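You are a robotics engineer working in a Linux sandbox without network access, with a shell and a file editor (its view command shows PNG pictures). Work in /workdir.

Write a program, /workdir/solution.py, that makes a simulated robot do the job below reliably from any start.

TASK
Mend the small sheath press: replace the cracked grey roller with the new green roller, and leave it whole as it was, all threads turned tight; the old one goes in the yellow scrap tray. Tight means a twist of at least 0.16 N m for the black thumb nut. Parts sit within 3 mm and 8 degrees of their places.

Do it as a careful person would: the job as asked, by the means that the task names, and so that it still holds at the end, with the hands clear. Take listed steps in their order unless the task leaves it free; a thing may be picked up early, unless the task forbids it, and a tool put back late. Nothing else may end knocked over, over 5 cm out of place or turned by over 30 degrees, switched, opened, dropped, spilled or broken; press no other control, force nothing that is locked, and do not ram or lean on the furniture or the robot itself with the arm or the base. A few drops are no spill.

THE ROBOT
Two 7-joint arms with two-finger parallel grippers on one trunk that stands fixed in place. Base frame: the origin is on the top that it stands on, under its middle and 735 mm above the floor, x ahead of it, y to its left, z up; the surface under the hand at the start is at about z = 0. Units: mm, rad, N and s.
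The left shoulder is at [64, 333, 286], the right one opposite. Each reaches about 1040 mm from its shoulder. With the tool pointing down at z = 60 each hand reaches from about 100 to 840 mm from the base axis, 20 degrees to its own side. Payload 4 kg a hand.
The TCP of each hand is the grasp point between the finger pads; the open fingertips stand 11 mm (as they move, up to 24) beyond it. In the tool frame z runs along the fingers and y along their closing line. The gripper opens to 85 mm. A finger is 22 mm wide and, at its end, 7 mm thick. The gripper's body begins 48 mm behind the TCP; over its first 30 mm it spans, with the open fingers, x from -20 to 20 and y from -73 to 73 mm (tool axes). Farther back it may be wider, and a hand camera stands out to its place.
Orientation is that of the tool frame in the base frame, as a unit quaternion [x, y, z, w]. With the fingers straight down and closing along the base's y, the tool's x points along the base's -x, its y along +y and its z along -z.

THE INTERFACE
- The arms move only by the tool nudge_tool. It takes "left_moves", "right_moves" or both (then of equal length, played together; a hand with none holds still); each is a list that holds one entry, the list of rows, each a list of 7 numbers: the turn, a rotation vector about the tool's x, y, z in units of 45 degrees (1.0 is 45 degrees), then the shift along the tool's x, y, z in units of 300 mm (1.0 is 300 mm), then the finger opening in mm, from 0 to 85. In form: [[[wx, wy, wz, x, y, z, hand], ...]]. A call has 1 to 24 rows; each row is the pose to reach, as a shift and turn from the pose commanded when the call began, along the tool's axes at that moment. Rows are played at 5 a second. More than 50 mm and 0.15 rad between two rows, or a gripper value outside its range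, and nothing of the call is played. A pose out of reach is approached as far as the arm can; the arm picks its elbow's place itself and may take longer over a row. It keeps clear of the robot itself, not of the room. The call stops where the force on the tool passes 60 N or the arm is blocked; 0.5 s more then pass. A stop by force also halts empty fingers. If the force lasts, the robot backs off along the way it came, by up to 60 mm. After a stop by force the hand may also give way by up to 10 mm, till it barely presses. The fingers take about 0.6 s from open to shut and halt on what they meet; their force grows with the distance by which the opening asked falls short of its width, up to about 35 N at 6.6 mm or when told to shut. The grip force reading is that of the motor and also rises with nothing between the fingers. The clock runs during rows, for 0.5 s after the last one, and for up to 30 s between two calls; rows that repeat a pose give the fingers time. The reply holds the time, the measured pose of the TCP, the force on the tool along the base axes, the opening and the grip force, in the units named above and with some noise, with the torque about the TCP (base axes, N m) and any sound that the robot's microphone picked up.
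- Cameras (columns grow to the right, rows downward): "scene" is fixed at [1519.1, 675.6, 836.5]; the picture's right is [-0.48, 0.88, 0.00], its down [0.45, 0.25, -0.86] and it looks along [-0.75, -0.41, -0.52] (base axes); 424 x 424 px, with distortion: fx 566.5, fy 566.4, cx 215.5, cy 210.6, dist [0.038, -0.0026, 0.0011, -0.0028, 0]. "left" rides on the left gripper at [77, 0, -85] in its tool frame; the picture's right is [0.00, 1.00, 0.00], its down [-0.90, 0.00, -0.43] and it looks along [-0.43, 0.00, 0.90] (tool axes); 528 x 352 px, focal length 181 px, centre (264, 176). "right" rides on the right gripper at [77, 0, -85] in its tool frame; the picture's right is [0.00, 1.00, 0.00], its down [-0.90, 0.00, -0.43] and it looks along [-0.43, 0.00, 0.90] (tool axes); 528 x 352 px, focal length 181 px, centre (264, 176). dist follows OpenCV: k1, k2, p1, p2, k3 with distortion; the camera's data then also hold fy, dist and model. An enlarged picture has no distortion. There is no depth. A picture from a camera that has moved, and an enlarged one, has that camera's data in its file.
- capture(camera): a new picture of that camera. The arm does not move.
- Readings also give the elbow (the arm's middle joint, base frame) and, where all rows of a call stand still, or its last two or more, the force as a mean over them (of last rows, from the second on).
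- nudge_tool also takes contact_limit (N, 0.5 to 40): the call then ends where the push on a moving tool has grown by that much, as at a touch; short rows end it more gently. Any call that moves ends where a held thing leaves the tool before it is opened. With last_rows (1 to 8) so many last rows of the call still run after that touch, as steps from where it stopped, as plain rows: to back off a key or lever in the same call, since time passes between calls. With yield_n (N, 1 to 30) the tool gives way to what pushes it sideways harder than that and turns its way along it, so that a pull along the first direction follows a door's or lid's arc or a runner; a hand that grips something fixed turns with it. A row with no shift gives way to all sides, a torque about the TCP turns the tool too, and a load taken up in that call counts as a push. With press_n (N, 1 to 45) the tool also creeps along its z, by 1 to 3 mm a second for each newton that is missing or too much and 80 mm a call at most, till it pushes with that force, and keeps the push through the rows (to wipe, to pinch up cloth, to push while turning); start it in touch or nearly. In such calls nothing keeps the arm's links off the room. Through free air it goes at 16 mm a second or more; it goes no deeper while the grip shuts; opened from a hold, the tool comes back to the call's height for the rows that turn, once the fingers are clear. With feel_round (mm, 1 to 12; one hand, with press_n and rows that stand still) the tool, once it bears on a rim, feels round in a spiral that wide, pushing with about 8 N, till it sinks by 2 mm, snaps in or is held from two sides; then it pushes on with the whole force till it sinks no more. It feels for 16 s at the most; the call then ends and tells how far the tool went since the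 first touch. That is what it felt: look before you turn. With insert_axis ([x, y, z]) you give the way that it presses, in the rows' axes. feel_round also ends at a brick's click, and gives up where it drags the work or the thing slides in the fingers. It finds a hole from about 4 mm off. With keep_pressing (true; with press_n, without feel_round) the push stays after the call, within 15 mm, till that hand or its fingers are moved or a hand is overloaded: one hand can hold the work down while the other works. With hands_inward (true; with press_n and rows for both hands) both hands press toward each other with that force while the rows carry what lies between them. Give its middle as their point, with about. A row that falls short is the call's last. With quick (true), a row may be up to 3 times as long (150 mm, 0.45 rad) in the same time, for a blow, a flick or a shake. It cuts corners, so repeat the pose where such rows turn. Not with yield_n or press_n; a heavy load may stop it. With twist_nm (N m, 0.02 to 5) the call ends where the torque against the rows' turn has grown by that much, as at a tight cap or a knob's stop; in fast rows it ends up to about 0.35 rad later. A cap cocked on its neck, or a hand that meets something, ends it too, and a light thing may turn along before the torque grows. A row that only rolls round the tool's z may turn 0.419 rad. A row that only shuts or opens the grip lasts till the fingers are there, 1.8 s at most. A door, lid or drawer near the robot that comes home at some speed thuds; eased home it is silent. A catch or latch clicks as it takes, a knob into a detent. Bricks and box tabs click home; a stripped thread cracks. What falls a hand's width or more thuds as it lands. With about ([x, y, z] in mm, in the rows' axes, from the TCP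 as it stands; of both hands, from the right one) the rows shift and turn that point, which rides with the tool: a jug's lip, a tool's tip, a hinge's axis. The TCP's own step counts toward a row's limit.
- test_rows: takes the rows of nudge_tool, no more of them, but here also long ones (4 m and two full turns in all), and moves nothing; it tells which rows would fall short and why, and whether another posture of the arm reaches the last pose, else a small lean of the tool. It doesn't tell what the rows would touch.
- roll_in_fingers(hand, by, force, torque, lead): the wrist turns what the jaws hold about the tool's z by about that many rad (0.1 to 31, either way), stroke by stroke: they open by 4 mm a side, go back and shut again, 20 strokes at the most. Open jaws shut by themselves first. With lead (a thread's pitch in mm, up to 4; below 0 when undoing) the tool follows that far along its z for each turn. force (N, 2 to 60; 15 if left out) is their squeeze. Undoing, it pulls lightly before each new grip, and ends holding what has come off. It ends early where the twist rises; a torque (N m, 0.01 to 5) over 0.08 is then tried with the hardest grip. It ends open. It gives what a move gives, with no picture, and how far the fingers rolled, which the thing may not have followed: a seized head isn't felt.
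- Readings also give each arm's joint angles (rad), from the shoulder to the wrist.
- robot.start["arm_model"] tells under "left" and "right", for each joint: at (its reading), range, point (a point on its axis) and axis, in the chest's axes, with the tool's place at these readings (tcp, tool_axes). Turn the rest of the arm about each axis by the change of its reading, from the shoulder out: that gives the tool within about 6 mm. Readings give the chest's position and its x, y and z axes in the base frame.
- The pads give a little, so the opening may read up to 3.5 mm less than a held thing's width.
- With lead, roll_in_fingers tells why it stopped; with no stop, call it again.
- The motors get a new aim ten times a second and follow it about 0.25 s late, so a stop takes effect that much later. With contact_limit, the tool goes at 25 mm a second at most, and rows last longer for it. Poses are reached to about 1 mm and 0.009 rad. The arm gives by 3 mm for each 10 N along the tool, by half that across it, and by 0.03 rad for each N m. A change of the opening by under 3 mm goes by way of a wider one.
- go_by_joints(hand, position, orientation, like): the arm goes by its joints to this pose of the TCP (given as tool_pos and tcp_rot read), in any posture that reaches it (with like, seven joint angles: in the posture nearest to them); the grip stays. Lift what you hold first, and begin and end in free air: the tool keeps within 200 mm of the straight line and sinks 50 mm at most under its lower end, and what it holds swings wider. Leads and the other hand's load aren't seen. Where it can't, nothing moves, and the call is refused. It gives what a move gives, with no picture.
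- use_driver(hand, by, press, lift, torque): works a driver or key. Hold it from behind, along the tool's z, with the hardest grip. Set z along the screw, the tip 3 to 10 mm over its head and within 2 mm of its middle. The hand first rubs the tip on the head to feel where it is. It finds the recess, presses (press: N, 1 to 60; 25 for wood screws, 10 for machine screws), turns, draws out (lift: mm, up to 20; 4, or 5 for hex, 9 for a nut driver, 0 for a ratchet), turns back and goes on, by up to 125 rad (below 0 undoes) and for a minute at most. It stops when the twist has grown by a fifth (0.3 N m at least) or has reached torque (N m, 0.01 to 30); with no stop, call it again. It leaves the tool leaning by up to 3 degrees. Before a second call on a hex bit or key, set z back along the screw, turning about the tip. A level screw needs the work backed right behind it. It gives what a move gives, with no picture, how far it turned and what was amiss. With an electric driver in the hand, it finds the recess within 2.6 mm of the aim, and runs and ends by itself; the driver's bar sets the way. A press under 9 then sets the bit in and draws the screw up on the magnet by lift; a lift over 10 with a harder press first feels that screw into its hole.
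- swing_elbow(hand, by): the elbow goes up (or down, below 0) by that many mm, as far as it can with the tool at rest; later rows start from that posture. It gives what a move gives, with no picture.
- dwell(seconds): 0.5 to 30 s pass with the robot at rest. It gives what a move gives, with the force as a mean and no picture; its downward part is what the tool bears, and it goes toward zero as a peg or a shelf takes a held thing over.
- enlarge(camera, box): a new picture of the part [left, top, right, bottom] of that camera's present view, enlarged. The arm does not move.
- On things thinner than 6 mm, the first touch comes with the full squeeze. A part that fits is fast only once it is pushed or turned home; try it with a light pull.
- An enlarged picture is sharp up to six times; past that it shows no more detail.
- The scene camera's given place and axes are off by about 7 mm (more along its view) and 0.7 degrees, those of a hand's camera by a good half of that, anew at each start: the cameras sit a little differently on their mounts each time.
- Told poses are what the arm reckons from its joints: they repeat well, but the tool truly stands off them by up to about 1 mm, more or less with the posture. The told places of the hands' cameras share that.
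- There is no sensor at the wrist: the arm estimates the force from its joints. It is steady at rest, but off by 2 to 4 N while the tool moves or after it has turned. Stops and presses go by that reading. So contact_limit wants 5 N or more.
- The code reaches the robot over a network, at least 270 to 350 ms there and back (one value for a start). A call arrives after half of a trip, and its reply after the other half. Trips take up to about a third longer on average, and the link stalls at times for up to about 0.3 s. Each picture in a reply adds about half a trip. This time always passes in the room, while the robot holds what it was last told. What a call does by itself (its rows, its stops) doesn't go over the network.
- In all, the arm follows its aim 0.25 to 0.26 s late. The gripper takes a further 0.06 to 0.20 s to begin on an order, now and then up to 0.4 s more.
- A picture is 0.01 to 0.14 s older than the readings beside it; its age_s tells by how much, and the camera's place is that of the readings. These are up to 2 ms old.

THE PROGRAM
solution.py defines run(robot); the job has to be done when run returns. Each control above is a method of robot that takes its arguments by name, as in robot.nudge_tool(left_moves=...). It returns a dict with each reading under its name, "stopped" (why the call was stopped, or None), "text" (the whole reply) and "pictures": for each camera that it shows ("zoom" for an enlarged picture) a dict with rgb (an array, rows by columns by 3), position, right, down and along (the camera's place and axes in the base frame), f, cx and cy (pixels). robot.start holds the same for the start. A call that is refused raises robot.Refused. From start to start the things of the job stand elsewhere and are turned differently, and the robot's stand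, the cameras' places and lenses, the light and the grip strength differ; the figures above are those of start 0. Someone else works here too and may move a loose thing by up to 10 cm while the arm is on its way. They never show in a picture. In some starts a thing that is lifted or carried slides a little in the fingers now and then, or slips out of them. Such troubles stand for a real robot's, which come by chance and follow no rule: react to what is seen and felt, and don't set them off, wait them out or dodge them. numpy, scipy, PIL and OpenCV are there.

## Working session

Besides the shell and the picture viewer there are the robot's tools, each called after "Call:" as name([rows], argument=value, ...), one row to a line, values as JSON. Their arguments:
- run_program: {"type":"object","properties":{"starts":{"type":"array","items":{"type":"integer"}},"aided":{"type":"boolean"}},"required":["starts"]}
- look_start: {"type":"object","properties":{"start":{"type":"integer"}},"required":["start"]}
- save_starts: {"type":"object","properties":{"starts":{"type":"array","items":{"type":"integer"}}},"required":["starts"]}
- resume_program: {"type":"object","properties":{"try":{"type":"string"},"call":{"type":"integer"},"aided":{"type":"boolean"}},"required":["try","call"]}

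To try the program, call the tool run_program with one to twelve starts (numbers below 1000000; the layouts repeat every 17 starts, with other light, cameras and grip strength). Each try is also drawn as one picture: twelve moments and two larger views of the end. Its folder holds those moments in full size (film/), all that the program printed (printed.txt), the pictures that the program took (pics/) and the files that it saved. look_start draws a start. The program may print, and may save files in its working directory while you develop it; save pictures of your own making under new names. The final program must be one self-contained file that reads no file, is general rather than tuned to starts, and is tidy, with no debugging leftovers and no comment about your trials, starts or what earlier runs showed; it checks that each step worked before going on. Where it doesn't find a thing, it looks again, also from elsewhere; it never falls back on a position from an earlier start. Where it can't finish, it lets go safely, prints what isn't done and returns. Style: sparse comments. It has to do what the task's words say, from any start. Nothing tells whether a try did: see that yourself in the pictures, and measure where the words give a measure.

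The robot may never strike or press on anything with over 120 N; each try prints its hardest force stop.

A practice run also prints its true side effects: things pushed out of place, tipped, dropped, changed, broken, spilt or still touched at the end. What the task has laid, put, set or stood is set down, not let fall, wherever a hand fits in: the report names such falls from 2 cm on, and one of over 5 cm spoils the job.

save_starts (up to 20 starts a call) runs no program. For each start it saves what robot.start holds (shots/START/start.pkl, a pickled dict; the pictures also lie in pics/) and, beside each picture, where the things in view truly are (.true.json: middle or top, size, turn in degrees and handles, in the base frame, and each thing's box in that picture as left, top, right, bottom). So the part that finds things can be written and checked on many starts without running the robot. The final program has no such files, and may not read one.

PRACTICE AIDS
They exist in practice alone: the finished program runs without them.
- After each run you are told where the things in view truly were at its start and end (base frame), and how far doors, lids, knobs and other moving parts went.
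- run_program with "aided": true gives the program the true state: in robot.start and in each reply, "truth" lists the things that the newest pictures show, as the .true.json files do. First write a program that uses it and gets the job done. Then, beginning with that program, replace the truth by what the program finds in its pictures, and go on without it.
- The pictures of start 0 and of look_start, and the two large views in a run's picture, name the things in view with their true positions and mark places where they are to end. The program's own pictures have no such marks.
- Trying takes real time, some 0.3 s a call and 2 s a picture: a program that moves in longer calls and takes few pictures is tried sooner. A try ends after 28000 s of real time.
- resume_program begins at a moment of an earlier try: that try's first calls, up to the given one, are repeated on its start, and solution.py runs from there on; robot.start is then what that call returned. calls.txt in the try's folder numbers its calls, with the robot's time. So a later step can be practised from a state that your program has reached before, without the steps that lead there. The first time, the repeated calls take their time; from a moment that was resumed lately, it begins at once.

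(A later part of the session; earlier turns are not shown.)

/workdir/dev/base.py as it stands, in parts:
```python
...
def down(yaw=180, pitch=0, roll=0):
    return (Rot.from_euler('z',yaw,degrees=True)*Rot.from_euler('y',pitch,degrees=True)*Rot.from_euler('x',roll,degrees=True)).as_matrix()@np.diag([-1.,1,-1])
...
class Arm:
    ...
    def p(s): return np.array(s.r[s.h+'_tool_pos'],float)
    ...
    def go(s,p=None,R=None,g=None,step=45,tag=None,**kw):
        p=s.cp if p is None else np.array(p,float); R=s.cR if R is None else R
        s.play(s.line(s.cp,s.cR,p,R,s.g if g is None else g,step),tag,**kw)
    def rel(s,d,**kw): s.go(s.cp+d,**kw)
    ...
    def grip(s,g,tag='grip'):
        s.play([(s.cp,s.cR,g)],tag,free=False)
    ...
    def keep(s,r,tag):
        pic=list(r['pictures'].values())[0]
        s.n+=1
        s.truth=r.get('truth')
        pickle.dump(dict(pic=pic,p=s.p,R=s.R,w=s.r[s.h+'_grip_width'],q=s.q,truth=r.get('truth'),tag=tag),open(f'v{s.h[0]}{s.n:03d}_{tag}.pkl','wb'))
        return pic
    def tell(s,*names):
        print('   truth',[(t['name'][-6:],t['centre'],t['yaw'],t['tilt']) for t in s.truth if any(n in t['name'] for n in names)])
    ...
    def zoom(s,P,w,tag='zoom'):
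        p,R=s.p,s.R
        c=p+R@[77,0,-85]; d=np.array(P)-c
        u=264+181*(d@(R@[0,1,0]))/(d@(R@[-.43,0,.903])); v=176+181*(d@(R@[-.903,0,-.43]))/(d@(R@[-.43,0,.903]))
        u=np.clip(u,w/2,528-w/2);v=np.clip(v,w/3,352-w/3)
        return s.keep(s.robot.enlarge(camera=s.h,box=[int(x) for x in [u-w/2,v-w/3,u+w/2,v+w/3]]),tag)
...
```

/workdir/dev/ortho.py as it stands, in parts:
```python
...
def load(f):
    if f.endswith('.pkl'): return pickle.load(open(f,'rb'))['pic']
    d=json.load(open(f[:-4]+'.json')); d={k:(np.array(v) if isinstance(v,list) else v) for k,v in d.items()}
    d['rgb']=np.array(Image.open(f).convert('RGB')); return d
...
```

View /workdir/pics/m.png

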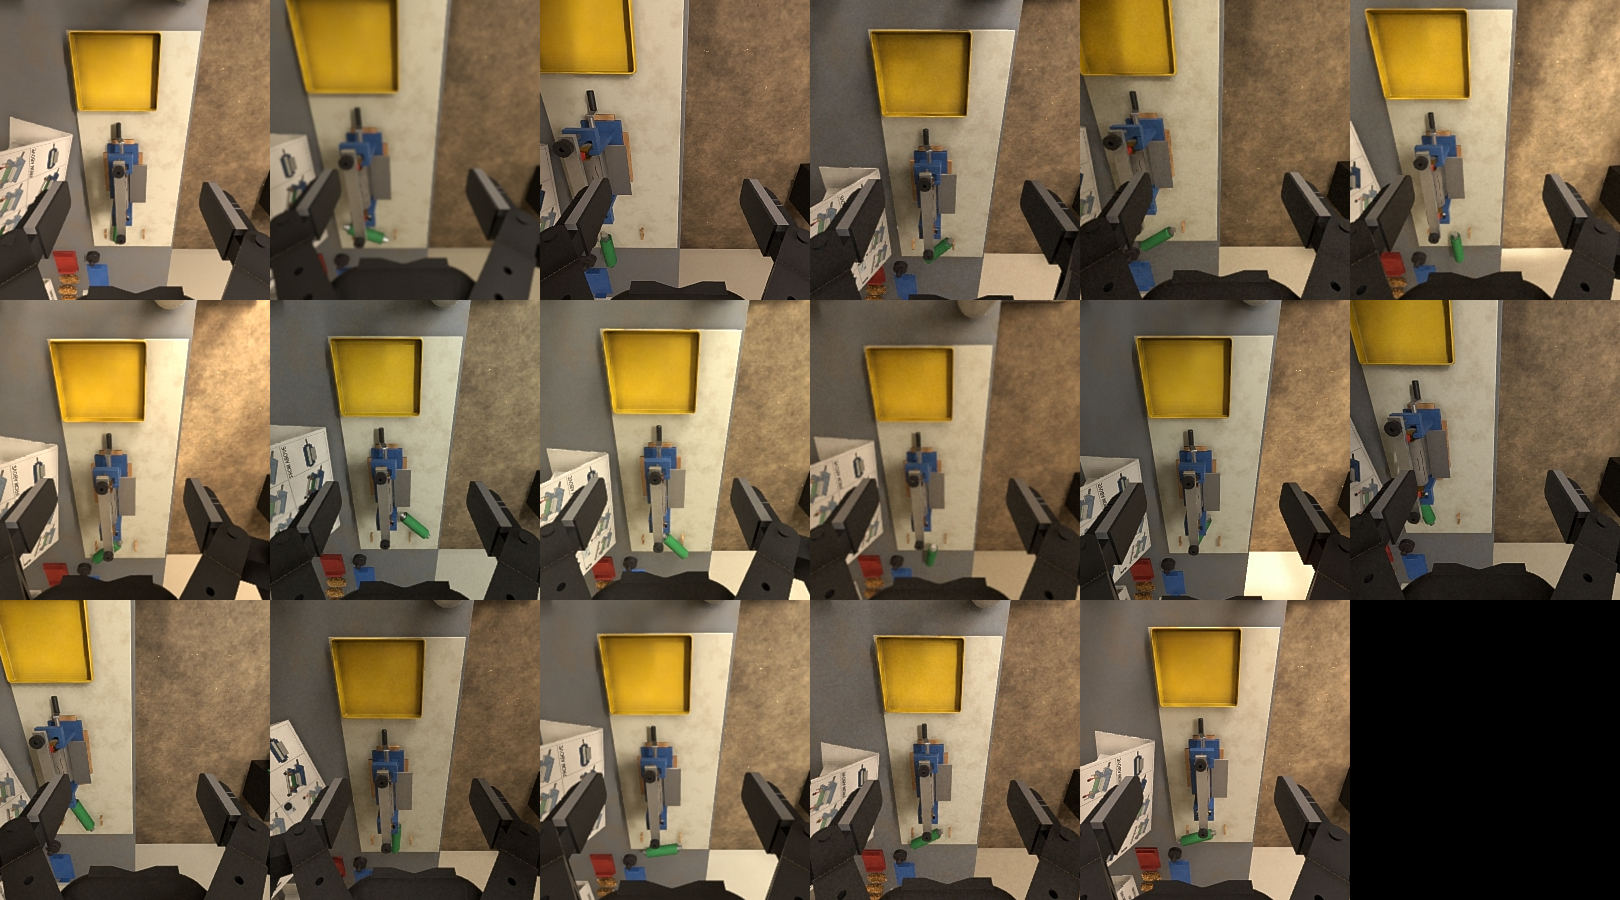

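```bash
cd /workdir; python3 - <<'E'
import pickle,numpy as np
d=pickle.load(open('shots/0/start.pkl','rb'))
print(d.keys()); print(d['arm_model']['left'])
E
tail -5 runs/009_start0/calls.txt | cut -c1-300; tail -12 runs/009_start0/printed.txt | cut -c1-400; cat dev/e3.py | head -60
```

```text
dict_keys(['stopped', 'text', 'clock', 'left_tool_pos', 'left_tcp_rot', 'left_ft_force', 'left_ft_torque', 'left_grip_width', 'left_grip_force', 'left_joint angles', 'left_elbow', 'right_tool_pos', 'right_tcp_rot', 'right_ft_force', 'right_ft_torque', 'right_grip_width', 'right_grip_force', 'right_joint angles', 'right_elbow', 'chest position', 'chest axes', 'pictures', 'arm_model'])
{'at': [0.89448, -0.1035, 0.4009, 1.47707, 0.04102, 1.75824, 2.65377], 'range': [[-3.05433, 3.05433], [-2.19911, 2.19911], [-3.05433, 3.05433], [0.03491, 2.53073], [-3.05433, 3.05433], [-2.04204, 2.04204], [-3.05433, 3.05433]], 'point': [[60.0, 330.0, -128.3], [64.2, 333.4, 0.0], [55.6, 354.3, 209.3], [38.9, 365.7, 418.8], [216.7, 264.1, 458.2], [308.6, 215.2, 478.1], [308.7, 214.9, 310.7]], 'axis': [[0.0, 0.0, -1.0], [0.7799, 0.626, 0.0], [-0.0647, 0.0806, 0.9946], [0.4751, 0.879, -0.0403], [0.8676, -0.4603, 0.1879], [0.4687, 0.8834, -0.0001], [0.0014, -0.0008, -1.0]], 'slides': [False, False, False, False, False, False, False], 'tcp': [308.9, 214.8, 168.6], 'tool_axes': [[-1.0, 0.0001, -0.0014], [0.0001, 1.0, -0.0008], [0.0014, -0.0008, -1.0]]}
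363 904.7 s enlarge
364 906.1 s nudge_tool
365 907.6 s nudge_tool
366 931.1 s roll_in_fingers
367 931.4 s enlarge
back 887.7 [466.  176.8 205.2] [-23.5   2.1   2.1] F [1.2, -1.3, 0.1] Tz 0.02 w 41.9 0.1 q7 -2.246 
do 891.2 [466.  176.9 204.3] [-67.8   3.1  -0.1] F [0.9, 1.6, -0.4] Tz 0.18 w 30.1 35.3 q7 -1.833 stopped in row 3 (left hand): the torque grew by the amount 
   truth [('op bar', [579.0, 178.0, 170.0], -180.0, 2), ('mb nut', [465.0, 178.0, 188.0], -160.0, 0), ('mb nut', [399.0, 320.0, 20.0], 1.0, 0)]
back 894.3 [466.3 176.5 203.9] [-24.    2.2   2.6] F [-0.4, 1.2, 0.6] Tz -0.22 w 42.5 0.0 q7 -2.236 
do 897.5 [466.2 176.2 203.8] [-62.6   3.6   0.6] F [0.8, -0.5, -0.9] Tz 0.24 w 28.8 34.5 q7 -1.874 stopped in row 3 (left hand): the torque grew by the amount 
   truth [('op bar', [579.0, 178.0, 170.0], -180.0, 2), ('mb nut', [465.0, 178.0, 188.0], 162.0, 0), ('mb nut', [399.0, 320.0, 20.0], 1.0, 0)]
back 900.9 [466.1 176.1 203.3] [-21.2   2.5   3.3] F [1.1, 0.0, 0.1] Tz 0.19 w 41.9 0.0 q7 -2.246 
do 904.4 [466.3 175.9 203.3] [-62.1   4.3   0.9] F [-0.7, 0.1, -0.2] Tz 0.11 w 30.1 35.2 q7 -1.862 stopped in row 3 (left hand): the torque grew by the amount 
   truth [('op bar', [579.0, 179.0, 170.0], -180.0, 1), ('mb nut', [465.0, 178.0, 187.0], 121.0, 0), ('mb nut', [399.0, 320.0, 20.0], 1.0, 0)]
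back 907.6 [466.6 175.8 203.6] [-112.     3.7   -2.4] F [-0.6, -0.1, -4.2] Tz 0.48 w 42.5 0.1 q7 -1.414 
roll_in_fingers 931.1 [465.3 175.5 202.4] [68.4 -4.2  2.9] F [-1.4, -1.7, -1.1] Tz 0.28 w 43.9 0.0 q7 1.176  fingers rolled: 6.283 strokes: 3
   truth [('op bar', [579.0, 179.0, 170.0], -180.0, 1), ('mb nut', [465.0, 178.0, 186.0], 114.0, 0), ('mb nut', [399.0, 320.0, 20.0], 1.0, 0)]
def run(robot):
    a=Arm(robot); a.g=0
    a.rel([0,0,25])
    a.go([465,179,240],down(180),tag='back')
    a.zoom(a.p+[0,0,-25],110,'nutheld')
    a.scene([465,179,190],71)
    a.go([400,320,240]); a.go([400,320,50]); a.go([400,320,25],contact_limit=5,step=4,tag='set')
    a.grip(50); a.rel([0,0,40]); a.zoom([400,320,20],100,'nutboard'); a.tell('nut')
    a.go([400,320,250]); a.go([695,179,250],down(30),tag='over')
    a.go([695,179,200],tag='at')
    for i in range(7):
        a.spin(2.85-a.q[6],g=42,tag='back')
        a.grip(0)
        a.spin(-5.7,dz=1.5*5.7/6.283,tag='undo')
        if i>=4:
            a.zoom([695,179,190],100,'nut2');a.tell('nut')
        if i==5: break
        a.grip(42,None)
    a.grip(42,None)
    a.spin(2.0-a.q[6],g=42,tag='back')
    a.call('roll_in_fingers',hand='left',by=-12.56,lead=-1.5,force=30)
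    a.g=0
    a.rel([0,0,25])
    a.go([695,179,240],down(180),tag='back')
    a.zoom(a.p+[0,0,-25],110,'nutheld');a.tell('nut')
    a.go([450,320,240]); a.go([450,320,50]); a.go([450,320,25],contact_limit=5,step=4,tag='set')
    a.grip(50); a.rel([0,0,40]); a.zoom([450,320,20],100,'nutboard'); a.tell('nut')
    a.go([450,320,260]);a.go([580,179,260])
    a.shot('bar')
```

```bash
cd /workdir; df -h . | tail -1; du -sh runs; cat > dev/e7.py <<'E'

def run(robot):
    b=Arm(robot,'right'); b.go([330,-330,max(b.p[2],400)])
    a=Arm(robot); a.r=b.r
    R=down(180)
    def full(tag): a.keep(robot.enlarge(camera='left',box=[0,0,528,352]),tag)
    def find(name,near):
        c=[t for t in a.truth if name in t['name'] and 'centre' in t]
        return min(c,key=lambda t:np.linalg.norm(np.array(t['centre'])-near)) if c else None
    a.go([600,220,360],R);full('over1');a.zoom([580,179,100],260,'press0');a.tell('green','tray')
    a.go([790,200,290],down(180,28));full('over2');a.tell('green')
    a.go([560,320,110],R)
    for g in (85,45):
        a.grip(g,None);a.grip(g,None)
        for sy in (-1,1): a.zoom(a.p+[0,sy*(g/2+4),0],90,f'finger{g}')
    a.go([560,320,270])
    for yaw in (180,90,0,270):
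        c=np.array([580,179,290])-down(yaw)@[10,0,0]
        a.go(c,down(yaw),g=85);a.zoom([580,179,150],400,f'press{yaw}')
    a.go([465,179,250],R);a.zoom([475,179,165],150,'endnear')
    a.go([695,179,250],R);a.zoom([685,179,165],150,'endfar')
    a.go([580,179,260],R)
    S=np.array([64,333,286.])
    a.go([790,200,260],down(180,28));full('over3')
    t=find('green',[850,200,30]);print(t)
    for trip in range(3):
        C=np.array(t['centre'],float)
        r=C-S;r[2]=0;d=np.linalg.norm(r);r/=d
        def tilt(C,back,th): 
            z=r*np.sin(th)-[0,0,np.cos(th)];return z,np.linalg.norm(C-z*(back+309.5)-S)
        th=next(th for th in np.radians(range(0,60)) if tilt(C,90,th)[1]<722)
        z,_=tilt(C,0,th);x=r*np.cos(th)+[0,0,np.sin(th)]
        a.go(C-z*90+[0,0,40],np.c_[x,np.cross(z,x),z]);a.zoom(C,330,'green');t=find('green',C);print(t)
        C=np.array(t['centre'],float)
        u=np.array([np.cos(np.radians(t['yaw'])),np.sin(np.radians(t['yaw'])),0])
        if u@r<0:u=-u
        th=next(th for th in np.radians(range(0,60)) if tilt(C,18,th)[1]<729)
        z,_=tilt(C,0,th);y=np.cross(z,u);y/=np.linalg.norm(y);Rg=np.c_[np.cross(y,z),y,z]
        print('tilt',np.degrees(th))
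        a.go(C-z*70,Rg,g=52);a.zoom(C,400,'greenhover');t2=find('green',C);print(t2)
        if np.linalg.norm(np.array(t2['centre'])-C)>4: t=t2;continue
        a.go(C-z*(18 if abs(y[2])>.25 else 14),step=5,contact_limit=10,tag='at');a.grip(0)
        a.rel([0,0,45],step=15,tag='lift');a.zoom(C+[0,0,45],500,'greenheld');a.tell('green')
        al=np.degrees(np.arcsin(z@u));Rs=down(180,al)
        a.go([800,300,a.cp[2]],step=25,tag='carry')
        if a.r['stopped']: break
        a.go([720,310,a.cp[2]],Rs,step=25,tag='carry')
        if a.r['stopped']: break
        a.go([720,310,35],step=4,contact_limit=7,tag='set');a.grip(55);a.rel([0,0,70]);a.zoom([720,310,32],400,'staged');a.tell('green')
        break
    full('last');a.tell('green','tray')
    t=find('green',[720,310,30]);C=np.array(t['centre'],float)
    if np.hypot(*(C-S)[:2])<720 and a.r['left_grip_width']>45:
        a.go(C+[0,0,90],down(180+(t['yaw']+90)%180-90),g=55);a.go(C+[0,0,14],step=8,contact_limit=10,tag='at');a.grip(0)
        for P in ([720,310,100],[720,310,230],[580,179,230],[580,320,230],[580,320,60]):
            a.go(P,R,tag='carry');a.zoom(a.p-[0,0,14],500,'held');a.tell('green')
            if a.r['stopped']: break
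E
cat dev/base.py dev/e7.py > solution.py
```

```text
/dev/vda        252G  1.5G   80G   2% /
107M	runs
```

Call:
run_program(starts=[1,2,3,4,5,6], aided=true)

```text
start 1: the program ran to its end; ended at 95 s after 60 calls; force stops 0; side effects: mangle roller is still touched; picture: runs/010_start1/film.png
truly, at the start (base frame, mm): green roller middle [856.0, 152.0, 32.0], turned -116.0 degrees; brass bearing block middle [658.0, 179.0, 139.0], turned -180.0 degrees; red rubber spring middle [658.0, 179.0, 153.0], turned 180.0 degrees; brass bearing block middle [502.0, 179.0, 138.0], turned 180.0 degrees; red rubber spring middle [502.0, 179.0, 153.0], turned -180.0 degrees; top bar middle [580.0, 179.0, 168.0], turned 180.0 degrees; black thumb nut middle [695.0, 179.0, 182.0], turned -180.0 degrees; black thumb nut middle [465.0, 179.0, 182.0], turned -180.0 degrees; cracked grey roller middle [580.0, 178.0, 108.0], turned -180.0 degrees; mangle scrap top [265.0, 169.0, 16.0], turned -180.0 degrees; small sheath press crank middle [567.0, 178.0, 66.0], turned to 10.8 degrees (shut 0.0, open 360.0); yellow scrap tray middle [265.0, 168.0, 27.0], turned -180.0 degrees; small sheath press middle [580.0, 191.0, 98.0], turned -180.0 degrees; repair work board middle [565.0, 211.0, 17.0], turned -180.0 degrees
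truly, at the end (base frame, mm): green roller middle [580.0, 321.0, 46.0], turned -180.0 degrees; brass bearing block middle [658.0, 179.0, 139.0], turned -180.0 degrees; red rubber spring middle [658.0, 179.0, 153.0], turned 180.0 degrees; brass bearing block middle [502.0, 179.0, 138.0], turned 180.0 degrees; red rubber spring middle [502.0, 179.0, 153.0], turned -180.0 degrees; top bar middle [580.0, 179.0, 168.0], turned 180.0 degrees; black thumb nut middle [695.0, 179.0, 182.0], turned -180.0 degrees; black thumb nut middle [465.0, 179.0, 182.0], turned -180.0 degrees; cracked grey roller middle [580.0, 178.0, 108.0], turned -180.0 degrees; mangle scrap top [265.0, 169.0, 16.0], turned -180.0 degrees; repair work board middle [565.0, 211.0, 17.0], turned -180.0 degrees; small sheath press middle [580.0, 191.0, 98.0], turned -180.0 degrees; small sheath press crank middle [567.0, 178.0, 66.0], turned to 10.8 degrees (shut 0.0, open 360.0); yellow scrap tray middle [265.0, 168.0, 27.0], turned -180.0 degrees; sheath press leaflet middle [691.0, -94.0, 133.0], turned 178.0 degrees
truly, parts that move: small sheath press crank turns from 0 (shut) to 360 (open) degrees: 10.8 at the start, 10.8 to 10.8 on the way, 10.8 at the end
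   truth [('roller', [856.0, 152.0, 32.0], -116.0, 0)]
   truth [('roller', [856.0, 152.0, 32.0], -116.0, 0)]
{'name': 'green roller', 'centre': [856.0, 152.0, 32.0], 'size': [167.0, 40.0, 40.0], 'yaw': -116.0, 'tilt': 0, 'foot_top_z': [12.0, 52.0]}
{'name': 'green roller', 'centre': [856.0, 152.0, 32.0], 'size': [167.0, 40.0, 40.0], 'yaw': -116.0, 'tilt': 0, 'foot_top_z': [12.0, 52.0]}
tilt 16.0
{'name': 'green roller', 'centre': [856.0, 152.0, 32.0], 'size': [167.0, 40.0, 40.0], 'yaw': -116.0, 'tilt': 0, 'foot_top_z': [12.0, 52.0]}
at 61.0 [851.6 152.9  49.6] [-115.     3.4   15.4] F [0.0, -1.5, 3.5] Tz 0.05 w 52.5 0.0 q7 -1.225 
grip 62.4 [851.4 152.7  49.8] [-115.1    3.4   15.4] F [-1.1, -0.4, 1.4] Tz 0.06 w 40.0 43.2 q7 -1.223 
lift 64.1 [851.4 152.9  94.2] [-115.1    3.4   15.4] F [0.9, -2.8, -1.5] Tz 0.26 w 40.0 43.4 q7 -1.3 
   truth [('roller', [856.0, 152.0, 77.0], -116.0, 0)]
carry 67.7 [800.8 300.1  93.9] [-115.1    3.4   15.4] F [1.2, -1.7, -2.0] Tz -0.22 w 40.0 42.4 q7 -0.737 
carry 70.3 [720.3 310.4  94.3] [-180.     3.7    0.2] F [0.6, -2.5, -0.9] Tz -0.18 w 40.0 42.7 q7 0.316 
set 73.8 [721.  309.9  50.4] [-179.8    3.6    0.2] F [-1.9, 0.3, -0.8] Tz 0.26 w 40.0 43.2 q7 0.33 stopped in row 13 (left hand): the force on the tool changed
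grip 75.0 [721.1 310.   50.6] [-179.8    3.6    0.2] F [-0.6, 0.5, -0.2] Tz 0.18 w 55.0 0.1 q7 0.33 
   truth [('roller', [721.0, 311.0, 32.0], -180.0, 15)]
   truth [('roller', [721.0, 311.0, 32.0], -180.0, 15)]
at 82.0 [721.3 311.1  45.5] [-179.8   -0.1    0.1] F [1.3, 0.1, 0.7] Tz -0.01 w 55.0 0.0 q7 0.283 
grip 84.1 [721.6 309.9  46.3] [180.   -0.1   0.3] F [0.1, -2.1, 0.4] Tz -0.08 w 39.7 42.5 q7 0.286 
carry 85.3 [720.1 310.9  99.4] [-180.     0.1    0.1] F [0.1, 0.1, -3.1] Tz -0.16 w 39.7 42.3 q7 0.262 
   truth [('roller', [721.0, 311.0, 86.0], -180.0, 14)]
carry 87.5 [720.2 310.4 230.2] [179.9   0.1   0.1] F [0.3, -0.4, -3.1] Tz -0.17 w 39.7 42.8 q7 0.173 
   truth [('roller', [720.0, 311.0, 215.0], -180.0, 14)]
carry 89.8 [580.1 179.9 229.4] [180.    0.1   0. ] F [1.0, 0.0, -2.9] Tz 0.15 w 39.7 42.4 q7 0.087 
   truth [('roller', [580.0, 180.0, 215.0], -180.0, 14)]
carry 91.9 [580.1 320.4 229.6] [179.9   0.2   0.2] F [1.5, -0.7, -2.5] Tz -0.01 w 39.7 42.7 q7 0.361 
   truth [('roller', [580.0, 321.0, 215.0], -180.0, 14)]
carry 94.8 [580.6 319.8  59.7] [-180.     0.1    0.1] F [0.9, 1.8, -3.3] Tz 0.01 w 39.7 42.4 q7 0.492 
   truth [('roller', [580.0, 321.0, 46.0], -180.0, 14)]

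start 2: the program ran to its end; ended at 79 s after 47 calls; force stops 0; side effects: none; picture: runs/010_start2/film.png
truly, at the start (base frame, mm): green roller middle [953.0, 132.0, 32.0], turned -179.0 degrees; brass bearing block middle [658.0, 178.0, 139.0], turned -180.0 degrees; brass bearing block middle [502.0, 178.0, 139.0], turned 180.0 degrees; red rubber spring middle [502.0, 179.0, 154.0], turned 180.0 degrees; top bar middle [580.0, 179.0, 169.0], turned 180.0 degrees; black thumb nut middle [695.0, 179.0, 182.0], turned -180.0 degrees; black thumb nut middle [465.0, 179.0, 182.0], turned -180.0 degrees; cracked grey roller middle [580.0, 178.0, 108.0], turned -180.0 degrees; mangle scrap top [265.0, 169.0, 16.0], turned -180.0 degrees; small sheath press crank middle [567.0, 178.0, 66.0], turned to 9.1 degrees (shut 0.0, open 360.0); small sheath press middle [580.0, 191.0, 98.0], turned -180.0 degrees; sheath press leaflet middle [741.0, -106.0, 133.0], turned 173.0 degrees; yellow scrap tray middle [265.0, 168.0, 27.0], turned -180.0 degrees; repair work board middle [565.0, 211.0, 17.0], turned -180.0 degrees
truly, at the end (base frame, mm): green roller middle [953.0, 132.0, 32.0], turned -179.0 degrees; brass bearing block middle [658.0, 178.0, 139.0], turned -180.0 degrees; red rubber spring middle [658.0, 179.0, 154.0], turned -180.0 degrees; brass bearing block middle [502.0, 178.0, 139.0], turned 180.0 degrees; red rubber spring middle [502.0, 179.0, 154.0], turned 180.0 degrees; top bar middle [580.0, 179.0, 169.0], turned 180.0 degrees; black thumb nut middle [695.0, 179.0, 182.0], turned -180.0 degrees; black thumb nut middle [465.0, 179.0, 182.0], turned -180.0 degrees; cracked grey roller middle [580.0, 178.0, 108.0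], turned -180.0 degrees; mangle scrap top [265.0, 169.0, 16.0], turned -180.0 degrees; small sheath press middle [580.0, 191.0, 98.0], turned -180.0 degrees; small sheath press crank middle [567.0, 178.0, 66.0], turned to 9.1 degrees (shut 0.0, open 360.0); repair work board middle [565.0, 211.0, 17.0], turned 180.0 degrees; sheath press leaflet middle [741.0, -106.0, 133.0], turned 173.0 degrees; iron weight middle [1045.0, 30.0, 23.0], turned 0.0 degrees
truly, parts that move: small sheath press crank turns from 0 (shut) to 360 (open) degrees: 9.1 at the start, 9.1 to 9.1 on the way, 9.1 at the end
   truth [('roller', [953.0, 132.0, 32.0], -179.0, 0)]
   truth [('roller', [953.0, 132.0, 32.0], -179.0, 0)]
{'name': 'green roller', 'centre': [953.0, 132.0, 32.0], 'size': [167.0, 40.0, 40.0], 'yaw': -179.0, 'tilt': 0, 'foot_top_z': [12.0, 52.0]}
{'name': 'green roller', 'centre': [953.0, 132.0, 32.0], 'size': [167.0, 40.0, 40.0], 'yaw': -179.0, 'tilt': 0, 'foot_top_z': [12.0, 52.0]}
tilt 34.0
{'name': 'green roller', 'centre': [953.0, 132.0, 32.0], 'size': [167.0, 40.0, 40.0], 'yaw': -179.0, 'tilt': 0, 'foot_top_z': [12.0, 52.0]}
at 61.0 [904.6 147.6 114.7] [-178.8   32.2    6.8] F [-0.2, -0.4, -0.3] Tz -0.1 w 52.4 0.0 q7 -0.595  left hand out of reach, approached as far as the arm can: row 2 (row 2: joint 1 at its end (1 is at the shoulder); short by 6.0 mm and 0.0 rad)
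grip 62.6 [904.6 147.7 115.2] [-178.6   32.5    7.2] F [0.2, -0.1, -0.2] Tz 0.01 w 0.0 32.7 q7 -0.604 
lift 63.8 [903.7 148.9 126.7] [-178.7   32.5    7.2] F [-0.2, 0.0, -1.0] Tz -0.11 w 0.0 33.0 q7 -0.597  left hand out of reach, approached as far as the arm can: row 1 (row 1: joint 1 at its end (1 is at the shoulder); short by 3.0 mm and 0.0 rad)
   truth [('roller', [953.0, 132.0, 32.0], -179.0, 0)]
carry 67.5 [799.5 299.  127.6] [-178.6   32.5    7.2] F [-0.5, 0.2, 0.0] Tz -0.06 w 0.0 32.9 q7 -0.82 
carry 69.2 [719.8 309.9 127.7] [-179.9   33.    -0.1] F [1.0, 0.4, -1.1] Tz -0.11 w 0.0 32.6 q7 -1.115 
set 74.8 [720.5 308.7  37.6] [-179.9   32.9   -0.1] F [-1.1, 0.0, 5.3] Tz 0.12 w 0.0 31.3 q7 -1.216 
grip 76.5 [719.9 308.7  35.1] [-179.7   32.7    0.1] F [-1.1, 0.2, 1.6] Tz 0.07 w 55.2 0.1 q7 -1.216 
   truth [('roller', [953.0, 132.0, 32.0], -179.0, 0)]
   truth [('roller', [953.0, 132.0, 32.0], -179.0, 0)]

start 3: the program ran to its end; ended at 96 s after 60 calls; force stops 0; side effects: mangle roller is still touched; picture: runs/010_start3/film.png
truly, at the start (base frame, mm): green roller middle [899.0, 195.0, 32.0], turned 139.0 degrees; brass bearing block middle [658.0, 179.0, 138.0], turned 180.0 degrees; brass bearing block middle [502.0, 179.0, 138.0], turned 180.0 degrees; top bar middle [580.0, 179.0, 168.0], turned -180.0 degrees; black thumb nut middle [695.0, 179.0, 182.0], turned -180.0 degrees; black thumb nut middle [465.0, 179.0, 182.0], turned -180.0 degrees; cracked grey roller middle [580.0, 178.0, 108.0], turned 180.0 degrees; mangle scrap top [265.0, 169.0, 16.0], turned -180.0 degrees; yellow scrap tray middle [265.0, 168.0, 27.0], turned -180.0 degrees; small sheath press crank middle [567.0, 178.0, 66.0], turned to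 16.9 degrees (shut 0.0, open 360.0)
truly, at the end (base frame, mm): green roller middle [581.0, 320.0, 46.0], turned -180.0 degrees; brass bearing block middle [658.0, 179.0, 138.0], turned 180.0 degrees; red rubber spring middle [657.0, 179.0, 153.0], turned -180.0 degrees; brass bearing block middle [502.0, 179.0, 138.0], turned 180.0 degrees; red rubber spring middle [503.0, 180.0, 153.0], turned -180.0 degrees; top bar middle [580.0, 179.0, 168.0], turned -180.0 degrees; black thumb nut middle [695.0, 179.0, 182.0], turned -180.0 degrees; black thumb nut middle [465.0, 179.0, 182.0], turned -180.0 degrees; cracked grey roller middle [580.0, 178.0, 108.0], turned 180.0 degrees; mangle scrap top [265.0, 169.0, 16.0], turned -180.0 degrees; repair work board middle [565.0, 211.0, 17.0], turned 180.0 degrees; small sheath press middle [580.0, 191.0, 98.0], turned -180.0 degrees; small sheath press crank middle [567.0, 178.0, 66.0], turned to 16.9 degrees (shut 0.0, open 360.0); yellow scrap tray middle [265.0, 168.0, 27.0], turned -180.0 degrees; sheath press leaflet middle [751.0, -91.0, 133.0], turned 179.0 degrees
truly, parts that move: small sheath press crank turns from 0 (shut) to 360 (open) degrees: 16.9 at the start, 16.9 to 16.9 on the way, 16.9 at the end
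   truth [('roller', [899.0, 195.0, 32.0], 139.0, 0)]
   truth [('roller', [899.0, 195.0, 32.0], 139.0, 0)]
{'name': 'green roller', 'centre': [899.0, 195.0, 32.0], 'size': [167.0, 40.0, 40.0], 'yaw': 139.0, 'tilt': 0, 'foot_top_z': [12.0, 52.0]}
{'name': 'green roller', 'centre': [899.0, 195.0, 32.0], 'size': [167.0, 40.0, 40.0], 'yaw': 139.0, 'tilt': 0, 'foot_top_z': [12.0, 52.0]}
tilt 22.0
{'name': 'green roller', 'centre': [899.0, 195.0, 32.0], 'size': [167.0, 40.0, 40.0], 'yaw': 139.0, 'tilt': 0, 'foot_top_z': [12.0, 52.0]}
at 59.3 [893.6 196.7  44.8] [135.   18.2 -12.7] F [0.1, 0.8, -0.7] Tz -0.07 w 52.4 0.1 q7 0.689 
grip 61.0 [893.7 195.7  44.7] [135.   18.3 -12.8] F [-0.8, 1.5, -1.5] Tz -0.08 w 40.0 38.0 q7 0.691 
lift 62.8 [893.5 196.1  88.4] [134.9  18.2 -12.6] F [1.5, 0.3, -2.5] Tz -0.09 w 40.0 37.9 q7 0.642 
   truth [('roller', [899.0, 195.0, 77.0], 139.0, 0)]
carry 66.2 [800.7 300.2  90.6] [134.9  18.2 -12.6] F [-1.3, -0.4, -5.2] Tz 0.07 w 40.0 37.9 q7 1.164 
carry 68.4 [720.9 309.7  90.5] [179.7  18.4  -0.2] F [0.9, 1.9, -5.2] Tz -0.02 w 40.0 37.9 q7 0.557 
set 71.9 [720.3 310.1  45.3] [179.8  18.5  -0. ] F [-1.8, -1.2, -0.4] Tz 0.1 w 40.0 38.2 q7 0.62 stopped in row 14 (left hand): the force on the tool changed
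grip 73.9 [719.9 310.1  44.1] [179.8  18.5  -0. ] F [-1.1, -1.0, 1.1] Tz 0.04 w 55.2 0.0 q7 0.621 
   truth [('roller', [725.0, 310.0, 32.0], -180.0, 12)]
   truth [('roller', [725.0, 310.0, 32.0], -180.0, 12)]
at 81.6 [724.6 309.4  44.8] [-179.9    0.     0. ] F [-0.1, -3.0, 0.1] Tz -0.02 w 55.2 0.0 q7 0.265 
grip 83.7 [724.5 310.2  45.6] [-179.9    0.    -0.2] F [-1.9, -2.1, 0.8] Tz 0.15 w 39.6 37.3 q7 0.265 
carry 85.1 [720.1 309.8  98.7] [-179.9    0.    -0.1] F [-0.4, -1.3, -3.4] Tz 0.04 w 39.6 37.7 q7 0.246 
   truth [('roller', [720.0, 310.0, 85.0], -180.0, 12)]
carry 86.9 [719.2 310.8 227.9] [-179.9   -0.1   -0.1] F [-1.5, -2.8, -5.6] Tz 0.11 w 39.6 37.4 q7 0.161 
   truth [('roller', [720.0, 310.0, 216.0], -180.0, 12)]
carry 90.1 [580.1 179.1 229.6] [-179.9    0.    -0.1] F [-0.8, -3.6, -3.6] Tz 0.06 w 39.6 37.9 q7 0.075 
   truth [('roller', [581.0, 179.0, 216.0], -180.0, 12)]
carry 92.2 [580.7 320.5 229.7] [180.    0.    0.2] F [0.0, -3.4, -5.3] Tz 0.04 w 39.6 37.9 q7 0.349 
   truth [('roller', [581.0, 321.0, 216.0], -180.0, 12)]
carry 95.2 [580.4 319.9  59.4] [-179.9    0.     0. ] F [-1.4, -2.4, -3.0] Tz 0.07 w 39.6 37.9 q7 0.48 
   truth [('roller', [581.0, 320.0, 46.0], -180.0, 12)]

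start 4: the program ran to its end; ended at 78 s after 48 calls; force stops 0; side effects: none; picture: runs/010_start4/film.png
truly, at the start (base frame, mm): green roller middle [928.0, 157.0, 32.0], turned 126.0 degrees; brass bearing block middle [658.0, 179.0, 138.0], turned -180.0 degrees; red rubber spring middle [657.0, 180.0, 153.0], turned -180.0 degrees; brass bearing block middle [502.0, 179.0, 138.0], turned -180.0 degrees; red rubber spring middle [502.0, 180.0, 153.0], turned -180.0 degrees; top bar middle [580.0, 179.0, 168.0], turned 180.0 degrees; black thumb nut middle [695.0, 179.0, 182.0], turned -180.0 degrees; black thumb nut middle [465.0, 179.0, 182.0], turned -180.0 degrees; cracked grey roller middle [580.0, 178.0, 108.0], turned -180.0 degrees; mangle scrap top [265.0, 169.0, 16.0], turned 180.0 degrees; sheath press leaflet middle [696.0, -119.0, 133.0], turned 173.0 degrees; small sheath press crank middle [567.0, 178.0, 66.0], turned to 16.8 degrees (shut 0.0, open 360.0); small sheath press middle [580.0, 191.0, 98.0], turned -180.0 degrees
truly, at the end (base frame, mm): green roller middle [928.0, 157.0, 32.0], turned 126.0 degrees; brass bearing block middle [658.0, 179.0, 138.0], turned -180.0 degrees; red rubber spring middle [657.0, 180.0, 153.0], turned -180.0 degrees; brass bearing block middle [502.0, 179.0, 138.0], turned -180.0 degrees; red rubber spring middle [502.0, 180.0, 153.0], turned -180.0 degrees; top bar middle [580.0, 179.0, 168.0], turned 180.0 degrees; black thumb nut middle [695.0, 179.0, 182.0], turned -180.0 degrees; black thumb nut middle [465.0, 179.0, 182.0], turned -180.0 degrees; cracked grey roller middle [580.0, 178.0, 108.0], turned -180.0 degrees; mangle scrap top [265.0, 169.0, 16.0],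 turned 180.0 degrees; small sheath press middle [580.0, 191.0, 98.0], turned -180.0 degrees; small sheath press crank middle [567.0, 178.0, 66.0], turned to 16.8 degrees (shut 0.0, open 360.0); repair work board middle [565.0, 211.0, 17.0], turned 180.0 degrees; sheath press leaflet middle [696.0, -119.0, 133.0], turned 173.0 degrees; iron weight middle [1045.0, 30.0, 23.0], turned 0.0 degrees
truly, parts that move: small sheath press crank turns from 0 (shut) to 360 (open) degrees: 16.8 at the start, 16.8 to 16.8 on the way, 16.8 at the end
   truth [('roller', [928.0, 157.0, 32.0], 126.0, 0)]
   truth [('roller', [928.0, 157.0, 32.0], 126.0, 0)]
{'name': 'green roller', 'centre': [928.0, 157.0, 32.0], 'size': [167.0, 40.0, 40.0], 'yaw': 126.0, 'tilt': 0, 'foot_top_z': [12.0, 52.0]}
{'name': 'green roller', 'centre': [928.0, 157.0, 32.0], 'size': [167.0, 40.0, 40.0], 'yaw': 126.0, 'tilt': 0, 'foot_top_z': [12.0, 52.0]}
tilt 28.0
{'name': 'green roller', 'centre': [928.0, 157.0, 32.0], 'size': [167.0, 40.0, 40.0], 'yaw': 126.0, 'tilt': 0, 'foot_top_z': [12.0, 52.0]}
at 59.2 [885.2 170.7 125.3] [140.9  24.6 -12.9] F [0.6, -0.5, 1.6] Tz -0.05 w 52.4 0.0 q7 0.093  left hand out of reach, approached as far as the arm can: row 2 (row 2: joint 1 at its end (1 is at the shoulder); short by 4.0 mm and 0.0 rad)
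grip 60.9 [885.1 170.4 125.4] [140.8  24.5 -12.9] F [0.3, -0.1, 1.2] Tz -0.05 w 0.0 33.8 q7 0.093 
lift 62.1 [884.3 171.8 136.8] [140.8  24.5 -12.9] F [0.1, -0.3, -1.4] Tz -0.13 w 0.0 34.0 q7 0.105  left hand out of reach, approached as far as the arm can: row 2 (row 2: joint 1 at its end (1 is at the shoulder); short by 11.0 mm and 0.0 rad)
   truth [('roller', [928.0, 157.0, 32.0], 126.0, 0)]
carry 64.9 [799.  299.  136.4] [140.9  24.7 -12.9] F [0.3, -0.3, -1.1] Tz 0.03 w 0.0 34.6 q7 -0.101 
carry 66.8 [719.5 310.3 136.3] [-179.5   20.5    0.2] F [0.5, -0.8, -0.8] Tz 0.04 w 0.0 34.8 q7 -0.86 
set 73.7 [719.6 309.7  38. ] [-179.7   20.4    0.2] F [-1.9, 0.3, 6.1] Tz -0.03 w 0.0 33.3 q7 -0.939 
grip 75.8 [720.  309.5  38.1] [-179.9   20.3    0.1] F [-0.2, -1.0, 1.3] Tz 0.0 w 55.5 0.0 q7 -0.934 
   truth [('roller', [928.0, 157.0, 32.0], 126.0, 0)]
   truth [('roller', [928.0, 157.0, 32.0], 126.0, 0)]

start 5: the program ran to its end; ended at 93 s after 60 calls; force stops 0; side effects: mangle roller is still touched; picture: runs/010_start5/film.png
truly, at the start (base frame, mm): green roller middle [948.0, 206.0, 32.0], turned 4.0 degrees; brass bearing block middle [658.0, 179.0, 138.0], turned 180.0 degrees; red rubber spring middle [658.0, 180.0, 153.0], turned 180.0 degrees; brass bearing block middle [502.0, 179.0, 138.0], turned 180.0 degrees; red rubber spring middle [503.0, 180.0, 153.0], turned -180.0 degrees; top bar middle [580.0, 179.0, 168.0], turned -180.0 degrees; black thumb nut middle [695.0, 179.0, 182.0], turned -180.0 degrees; black thumb nut middle [465.0, 179.0, 182.0], turned -180.0 degrees; cracked grey roller middle [580.0, 178.0, 108.0], turned 180.0 degrees; mangle scrap top [265.0, 169.0, 16.0], turned 180.0 degrees; yellow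 scrap tray middle [265.0, 168.0, 27.0], turned 180.0 degrees; small sheath press crank middle [567.0, 178.0, 66.0], turned to 16.1 degrees (shut 0.0, open 360.0)
truly, at the end (base frame, mm): green roller middle [580.0, 319.0, 47.0], turned 0.0 degrees; brass bearing block middle [658.0, 179.0, 138.0], turned 180.0 degrees; red rubber spring middle [658.0, 180.0, 153.0], turned 180.0 degrees; brass bearing block middle [502.0, 179.0, 138.0], turned 180.0 degrees; red rubber spring middle [503.0, 180.0, 153.0], turned -180.0 degrees; top bar middle [580.0, 179.0, 168.0], turned -180.0 degrees; black thumb nut middle [695.0, 179.0, 182.0], turned -180.0 degrees; black thumb nut middle [465.0, 179.0, 182.0], turned -180.0 degrees; cracked grey roller middle [580.0, 178.0, 108.0], turned 180.0 degrees; mangle scrap top [265.0, 169.0, 16.0], turned 180.0 degrees; repair work board middle [565.0, 211.0, 17.0], turned 180.0 degrees; small sheath press middle [580.0, 191.0, 98.0], turned -180.0 degrees; small sheath press crank middle [567.0, 178.0, 66.0], turned to 16.1 degrees (shut 0.0, open 360.0); yellow scrap tray middle [265.0, 168.0, 27.0], turned 180.0 degrees
truly, parts that move: small sheath press crank turns from 0 (shut) to 360 (open) degrees: 16.1 at the start, 16.1 to 16.1 on the way, 16.1 at the end
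e': 'green roller', 'centre': [948.0, 206.0, 32.0], 'size': [167.0, 40.0, 40.0], 'yaw': 4.0, 'tilt': 0, 'foot_top_z': [12.0, 52.0]}
tilt 31.0
{'name': 'green roller', 'centre': [948.0, 206.0, 32.0], 'size': [167.0, 40.0, 40.0], 'yaw': 4.0, 'tilt': 0, 'foot_top_z': [12.0, 52.0]}
at 59.9 [928.1 209.1  64.1] [-172.1   30.3    8.4] F [-0.8, 0.6, -0.3] Tz 0.1 w 52.3 0.2 q7 -0.527  left hand out of reach, approached as far as the arm can: row 8 (row 8: joint 1 at its end (1 is at the shoulder); short by 5.0 mm and 0.0 rad)
grip 62.0 [928.  209.1  64.5] [-172.1   30.3    8.4] F [-1.1, 0.6, -0.5] Tz -0.02 w 35.5 33.3 q7 -0.529 
lift 63.6 [926.8 210.2  93.5] [-172.1   30.2    8.4] F [-0.4, 1.5, -4.1] Tz -0.14 w 35.5 33.3 q7 -0.508  left hand out of reach, approached as far as the arm can: row 3 (row 3: joint 1 at its end (1 is at the shoulder); short by 4.0 mm and 0.0 rad)
   truth [('roller', [947.0, 207.0, 61.0], 4.0, 0)]
carry 66.3 [800.1 300.2  92.9] [-172.1   30.3    8.3] F [0.1, 0.0, -3.2] Tz -0.04 w 35.5 33.0 q7 -0.958 
carry 67.9 [720.1 310.1  93.2] [-179.9   30.2    0.3] F [-0.1, 0.2, -3.4] Tz -0.04 w 35.5 33.0 q7 -1.112 
set 70.7 [720.4 308.9  65.3] [-180.    30.5    0.1] F [-1.4, -0.4, -1.8] Tz 0.44 w 35.5 32.9 q7 -1.161 stopped in row 10 (left hand): the force on the tool changed
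grip 72.1 [720.6 309.   65.5] [-180.    30.5    0.1] F [-0.5, 0.0, 0.0] Tz 0.21 w 55.0 0.0 q7 -1.159 
   truth [('roller', [740.0, 309.0, 32.0], 1.0, 7)]
   truth [('roller', [740.0, 309.0, 32.0], 1.0, 7)]
at 80.7 [739.9 309.2  45.1] [-178.9   -0.     0.1] F [0.2, 0.7, 0.4] Tz 0.06 w 55.0 0.2 q7 -0.464 
grip 82.6 [739.9 309.5  45.5] [-178.9    0.    -0.2] F [-1.8, 2.2, 0.3] Tz -0.02 w 40.2 33.6 q7 -0.468 
carry 84.0 [719.6 309.8  99.1] [-179.8    0.    -0.2] F [0.3, 0.1, -3.2] Tz -0.31 w 40.2 33.7 q7 -0.501 
   truth [('roller', [719.0, 310.0, 86.0], 0.0, 7)]
carry 86.0 [719.9 309.6 229.6] [-179.8    0.1   -0.2] F [0.6, 0.3, -2.9] Tz -0.31 w 40.2 33.6 q7 -0.351 
   truth [('roller', [720.0, 310.0, 216.0], 0.0, 7)]
carry 88.5 [579.7 179.1 230.7] [-179.8   -0.1   -0. ] F [0.7, 0.0, -3.1] Tz -0.08 w 40.2 33.7 q7 -0.956 
   truth [('roller', [580.0, 179.0, 217.0], 0.0, 7)]
carry 90.6 [579.9 319.6 229.7] [-179.9   -0.2    0.1] F [0.5, 0.7, -2.9] Tz -0.1 w 40.2 33.1 q7 -0.756 
   truth [('roller', [580.0, 320.0, 216.0], 0.0, 7)]
carry 92.8 [579.9 319.   59.6] [-179.9   -0.1   -0. ] F [-0.7, 1.2, -3.6] Tz -0.1 w 40.2 33.3 q7 -0.895 
   truth [('roller', [580.0, 319.0, 47.0], 0.0, 7)]

start 6: the program ran to its end; ended at 94 s after 60 calls; force stops 0; side effects: mangle roller is still touched; picture: runs/010_start6/film.png
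truly, at the start (base frame, mm): green roller middle [895.0, 141.0, 32.0], turned -45.0 degrees; brass bearing block middle [658.0, 178.0, 138.0], turned 180.0 degrees; red rubber spring middle [657.0, 178.0, 153.0], turned 180.0 degrees; brass bearing block middle [502.0, 178.0, 138.0], turned 180.0 degrees; red rubber spring middle [503.0, 177.0, 153.0], turned 180.0 degrees; top bar middle [580.0, 178.0, 168.0], turned -180.0 degrees; black thumb nut middle [695.0, 179.0, 182.0], turned -180.0 degrees; black thumb nut middle [465.0, 179.0, 182.0], turned -180.0 degrees; cracked grey roller middle [580.0, 179.0, 108.0], turned -180.0 degrees; mangle scrap top [265.0, 169.0, 16.0], turned -180.0 degrees; sheath press leaflet middle [636.0, -114.0, 133.0], turned 170.0 degrees; small sheath press crank middle [567.0, 179.0, 66.0], turned to -0.1 degrees (shut 0.0, open 360.0); yellow scrap tray middle [265.0, 168.0, 27.0], turned -180.0 degrees; small sheath press middle [580.0, 191.0, 98.0], turned -180.0 degrees
truly, at the end (base frame, mm): green roller middle [579.0, 321.0, 46.0], turned 0.0 degrees; brass bearing block middle [658.0, 178.0, 138.0], turned 180.0 degrees; red rubber spring middle [657.0, 178.0, 153.0], turned 180.0 degrees; brass bearing block middle [502.0, 178.0, 138.0], turned 180.0 degrees; red rubber spring middle [503.0, 177.0, 153.0], turned 180.0 degrees; top bar middle [580.0, 178.0, 168.0], turned -180.0 degrees; black thumb nut middle [695.0, 179.0, 182.0], turned -180.0 degrees; black thumb nut middle [465.0, 179.0, 182.0], turned -180.0 degrees; cracked grey roller middle [580.0, 179.0, 108.0], turned -180.0 degrees; mangle scrap top [265.0, 169.0, 16.0], turned -180.0 degrees; repair work board middle [565.0, 211.0, 17.0], turned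 -180.0 degrees; small sheath press middle [580.0, 191.0, 98.0], turned -180.0 degrees; small sheath press crank middle [567.0, 179.0, 66.0], turned to -0.1 degrees (shut 0.0, open 360.0); yellow scrap tray middle [265.0, 168.0, 27.0], turned -180.0 degrees; sheath press leaflet middle [636.0, -114.0, 133.0], turned 170.0 degrees
truly, parts that move: small sheath press crank turns from 0 (shut) to 360 (open) degrees: -0.1 at the start, -0.1 to -0.1 on the way, -0.1 at the end
   truth [('roller', [895.0, 141.0, 32.0], -45.0, 0)]
   truth [('roller', [895.0, 141.0, 32.0], -45.0, 0)]
{'name': 'green roller', 'centre': [895.0, 141.0, 32.0], 'size': [167.0, 40.0, 40.0], 'yaw': -45.0, 'tilt': 0, 'foot_top_z': [12.0, 52.0]}
{'name': 'green roller', 'centre': [895.0, 141.0, 32.0], 'size': [167.0, 40.0, 40.0], 'yaw': -45.0, 'tilt': 0, 'foot_top_z': [12.0, 52.0]}
tilt 23.0
{'name': 'green roller', 'centre': [895.0, 141.0, 32.0], 'size': [167.0, 40.0, 40.0], 'yaw': -45.0, 'tilt': 0, 'foot_top_z': [12.0, 52.0]}
at 60.0 [889.7 141.8  46.6] [130.7  18.8 -13.4] F [0.0, 0.2, 1.1] Tz -0.07 w 52.5 0.1 q7 0.677 
grip 62.3 [889.4 142.2  45.3] [130.7  18.8 -13.4] F [0.1, 1.3, 2.6] Tz -0.13 w 40.0 38.9 q7 0.677 
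lift 64.1 [889.6 142.9  89.4] [130.7  18.8 -13.4] F [0.5, 0.5, -1.6] Tz -0.04 w 40.0 38.7 q7 0.618 
   truth [('roller', [895.0, 142.0, 76.0], -45.0, 0)]
carry 67.3 [800.1 300.2  89.9] [130.7  18.7 -13.4] F [0.1, 0.1, -1.0] Tz -0.14 w 40.0 38.7 q7 1.25 
carry 69.4 [720.2 310.6  89.5] [179.7  19.2   0.1] F [1.1, -0.1, -2.4] Tz 0.14 w 40.0 38.9 q7 0.572 
set 72.9 [720.  310.4  45.6] [-179.9   19.2    0. ] F [-0.7, 1.2, -2.3] Tz -0.08 w 40.0 39.3 q7 0.606 stopped in row 13 (left hand): the force on the tool changed
grip 74.2 [720.2 310.3  45.7] [-179.8   19.2    0. ] F [-0.4, 0.9, -1.5] Tz -0.02 w 55.2 0.0 q7 0.606 
   truth [('roller', [725.0, 311.0, 32.0], 0.0, 13)]
   truth [('roller', [725.0, 311.0, 32.0], 0.0, 13)]
at 81.7 [725.2 311.6  45.8] [-179.9    0.3    0. ] F [-0.7, -0.7, -0.7] Tz 0.05 w 55.2 0.1 q7 0.225 
grip 83.2 [724.8 310.9  46. ] [-179.9   -0.     0.1] F [-4.0, -3.7, 1.2] Tz -0.12 w 40.0 39.4 q7 0.223 
carry 84.4 [719.8 310.4  99.4] [-179.9    0.     0. ] F [-0.3, -2.7, -4.0] Tz -0.11 w 40.0 38.2 q7 0.206 
   truth [('roller', [720.0, 311.0, 85.0], 0.0, 13)]
carry 86.3 [719.1 310.6 229.1] [-179.9   -0.1   -0. ] F [1.7, -0.5, -4.4] Tz 0.04 w 40.0 38.6 q7 0.136 
   truth [('roller', [720.0, 311.0, 216.0], 0.0, 13)]
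carry 88.7 [579.9 179.4 230.6] [-179.9    0.1    0. ] F [-1.2, -1.3, -3.0] Tz 0.01 w 40.0 38.5 q7 0.012 
   truth [('roller', [580.0, 180.0, 216.0], 0.0, 13)]
carry 90.8 [580.3 320.5 230.2] [-180.     0.1    0.1] F [-0.3, -1.3, -4.9] Tz 0.0 w 40.0 38.9 q7 0.288 
   truth [('roller', [580.0, 321.0, 216.0], 0.0, 13)]
carry 93.0 [579.9 320.8  59.4] [-179.8    0.1    0. ] F [-0.6, -0.6, -4.1] Tz -0.09 w 40.0 39.3 q7 0.407 
   truth [('roller', [579.0, 321.0, 46.0], 0.0, 13)]
```

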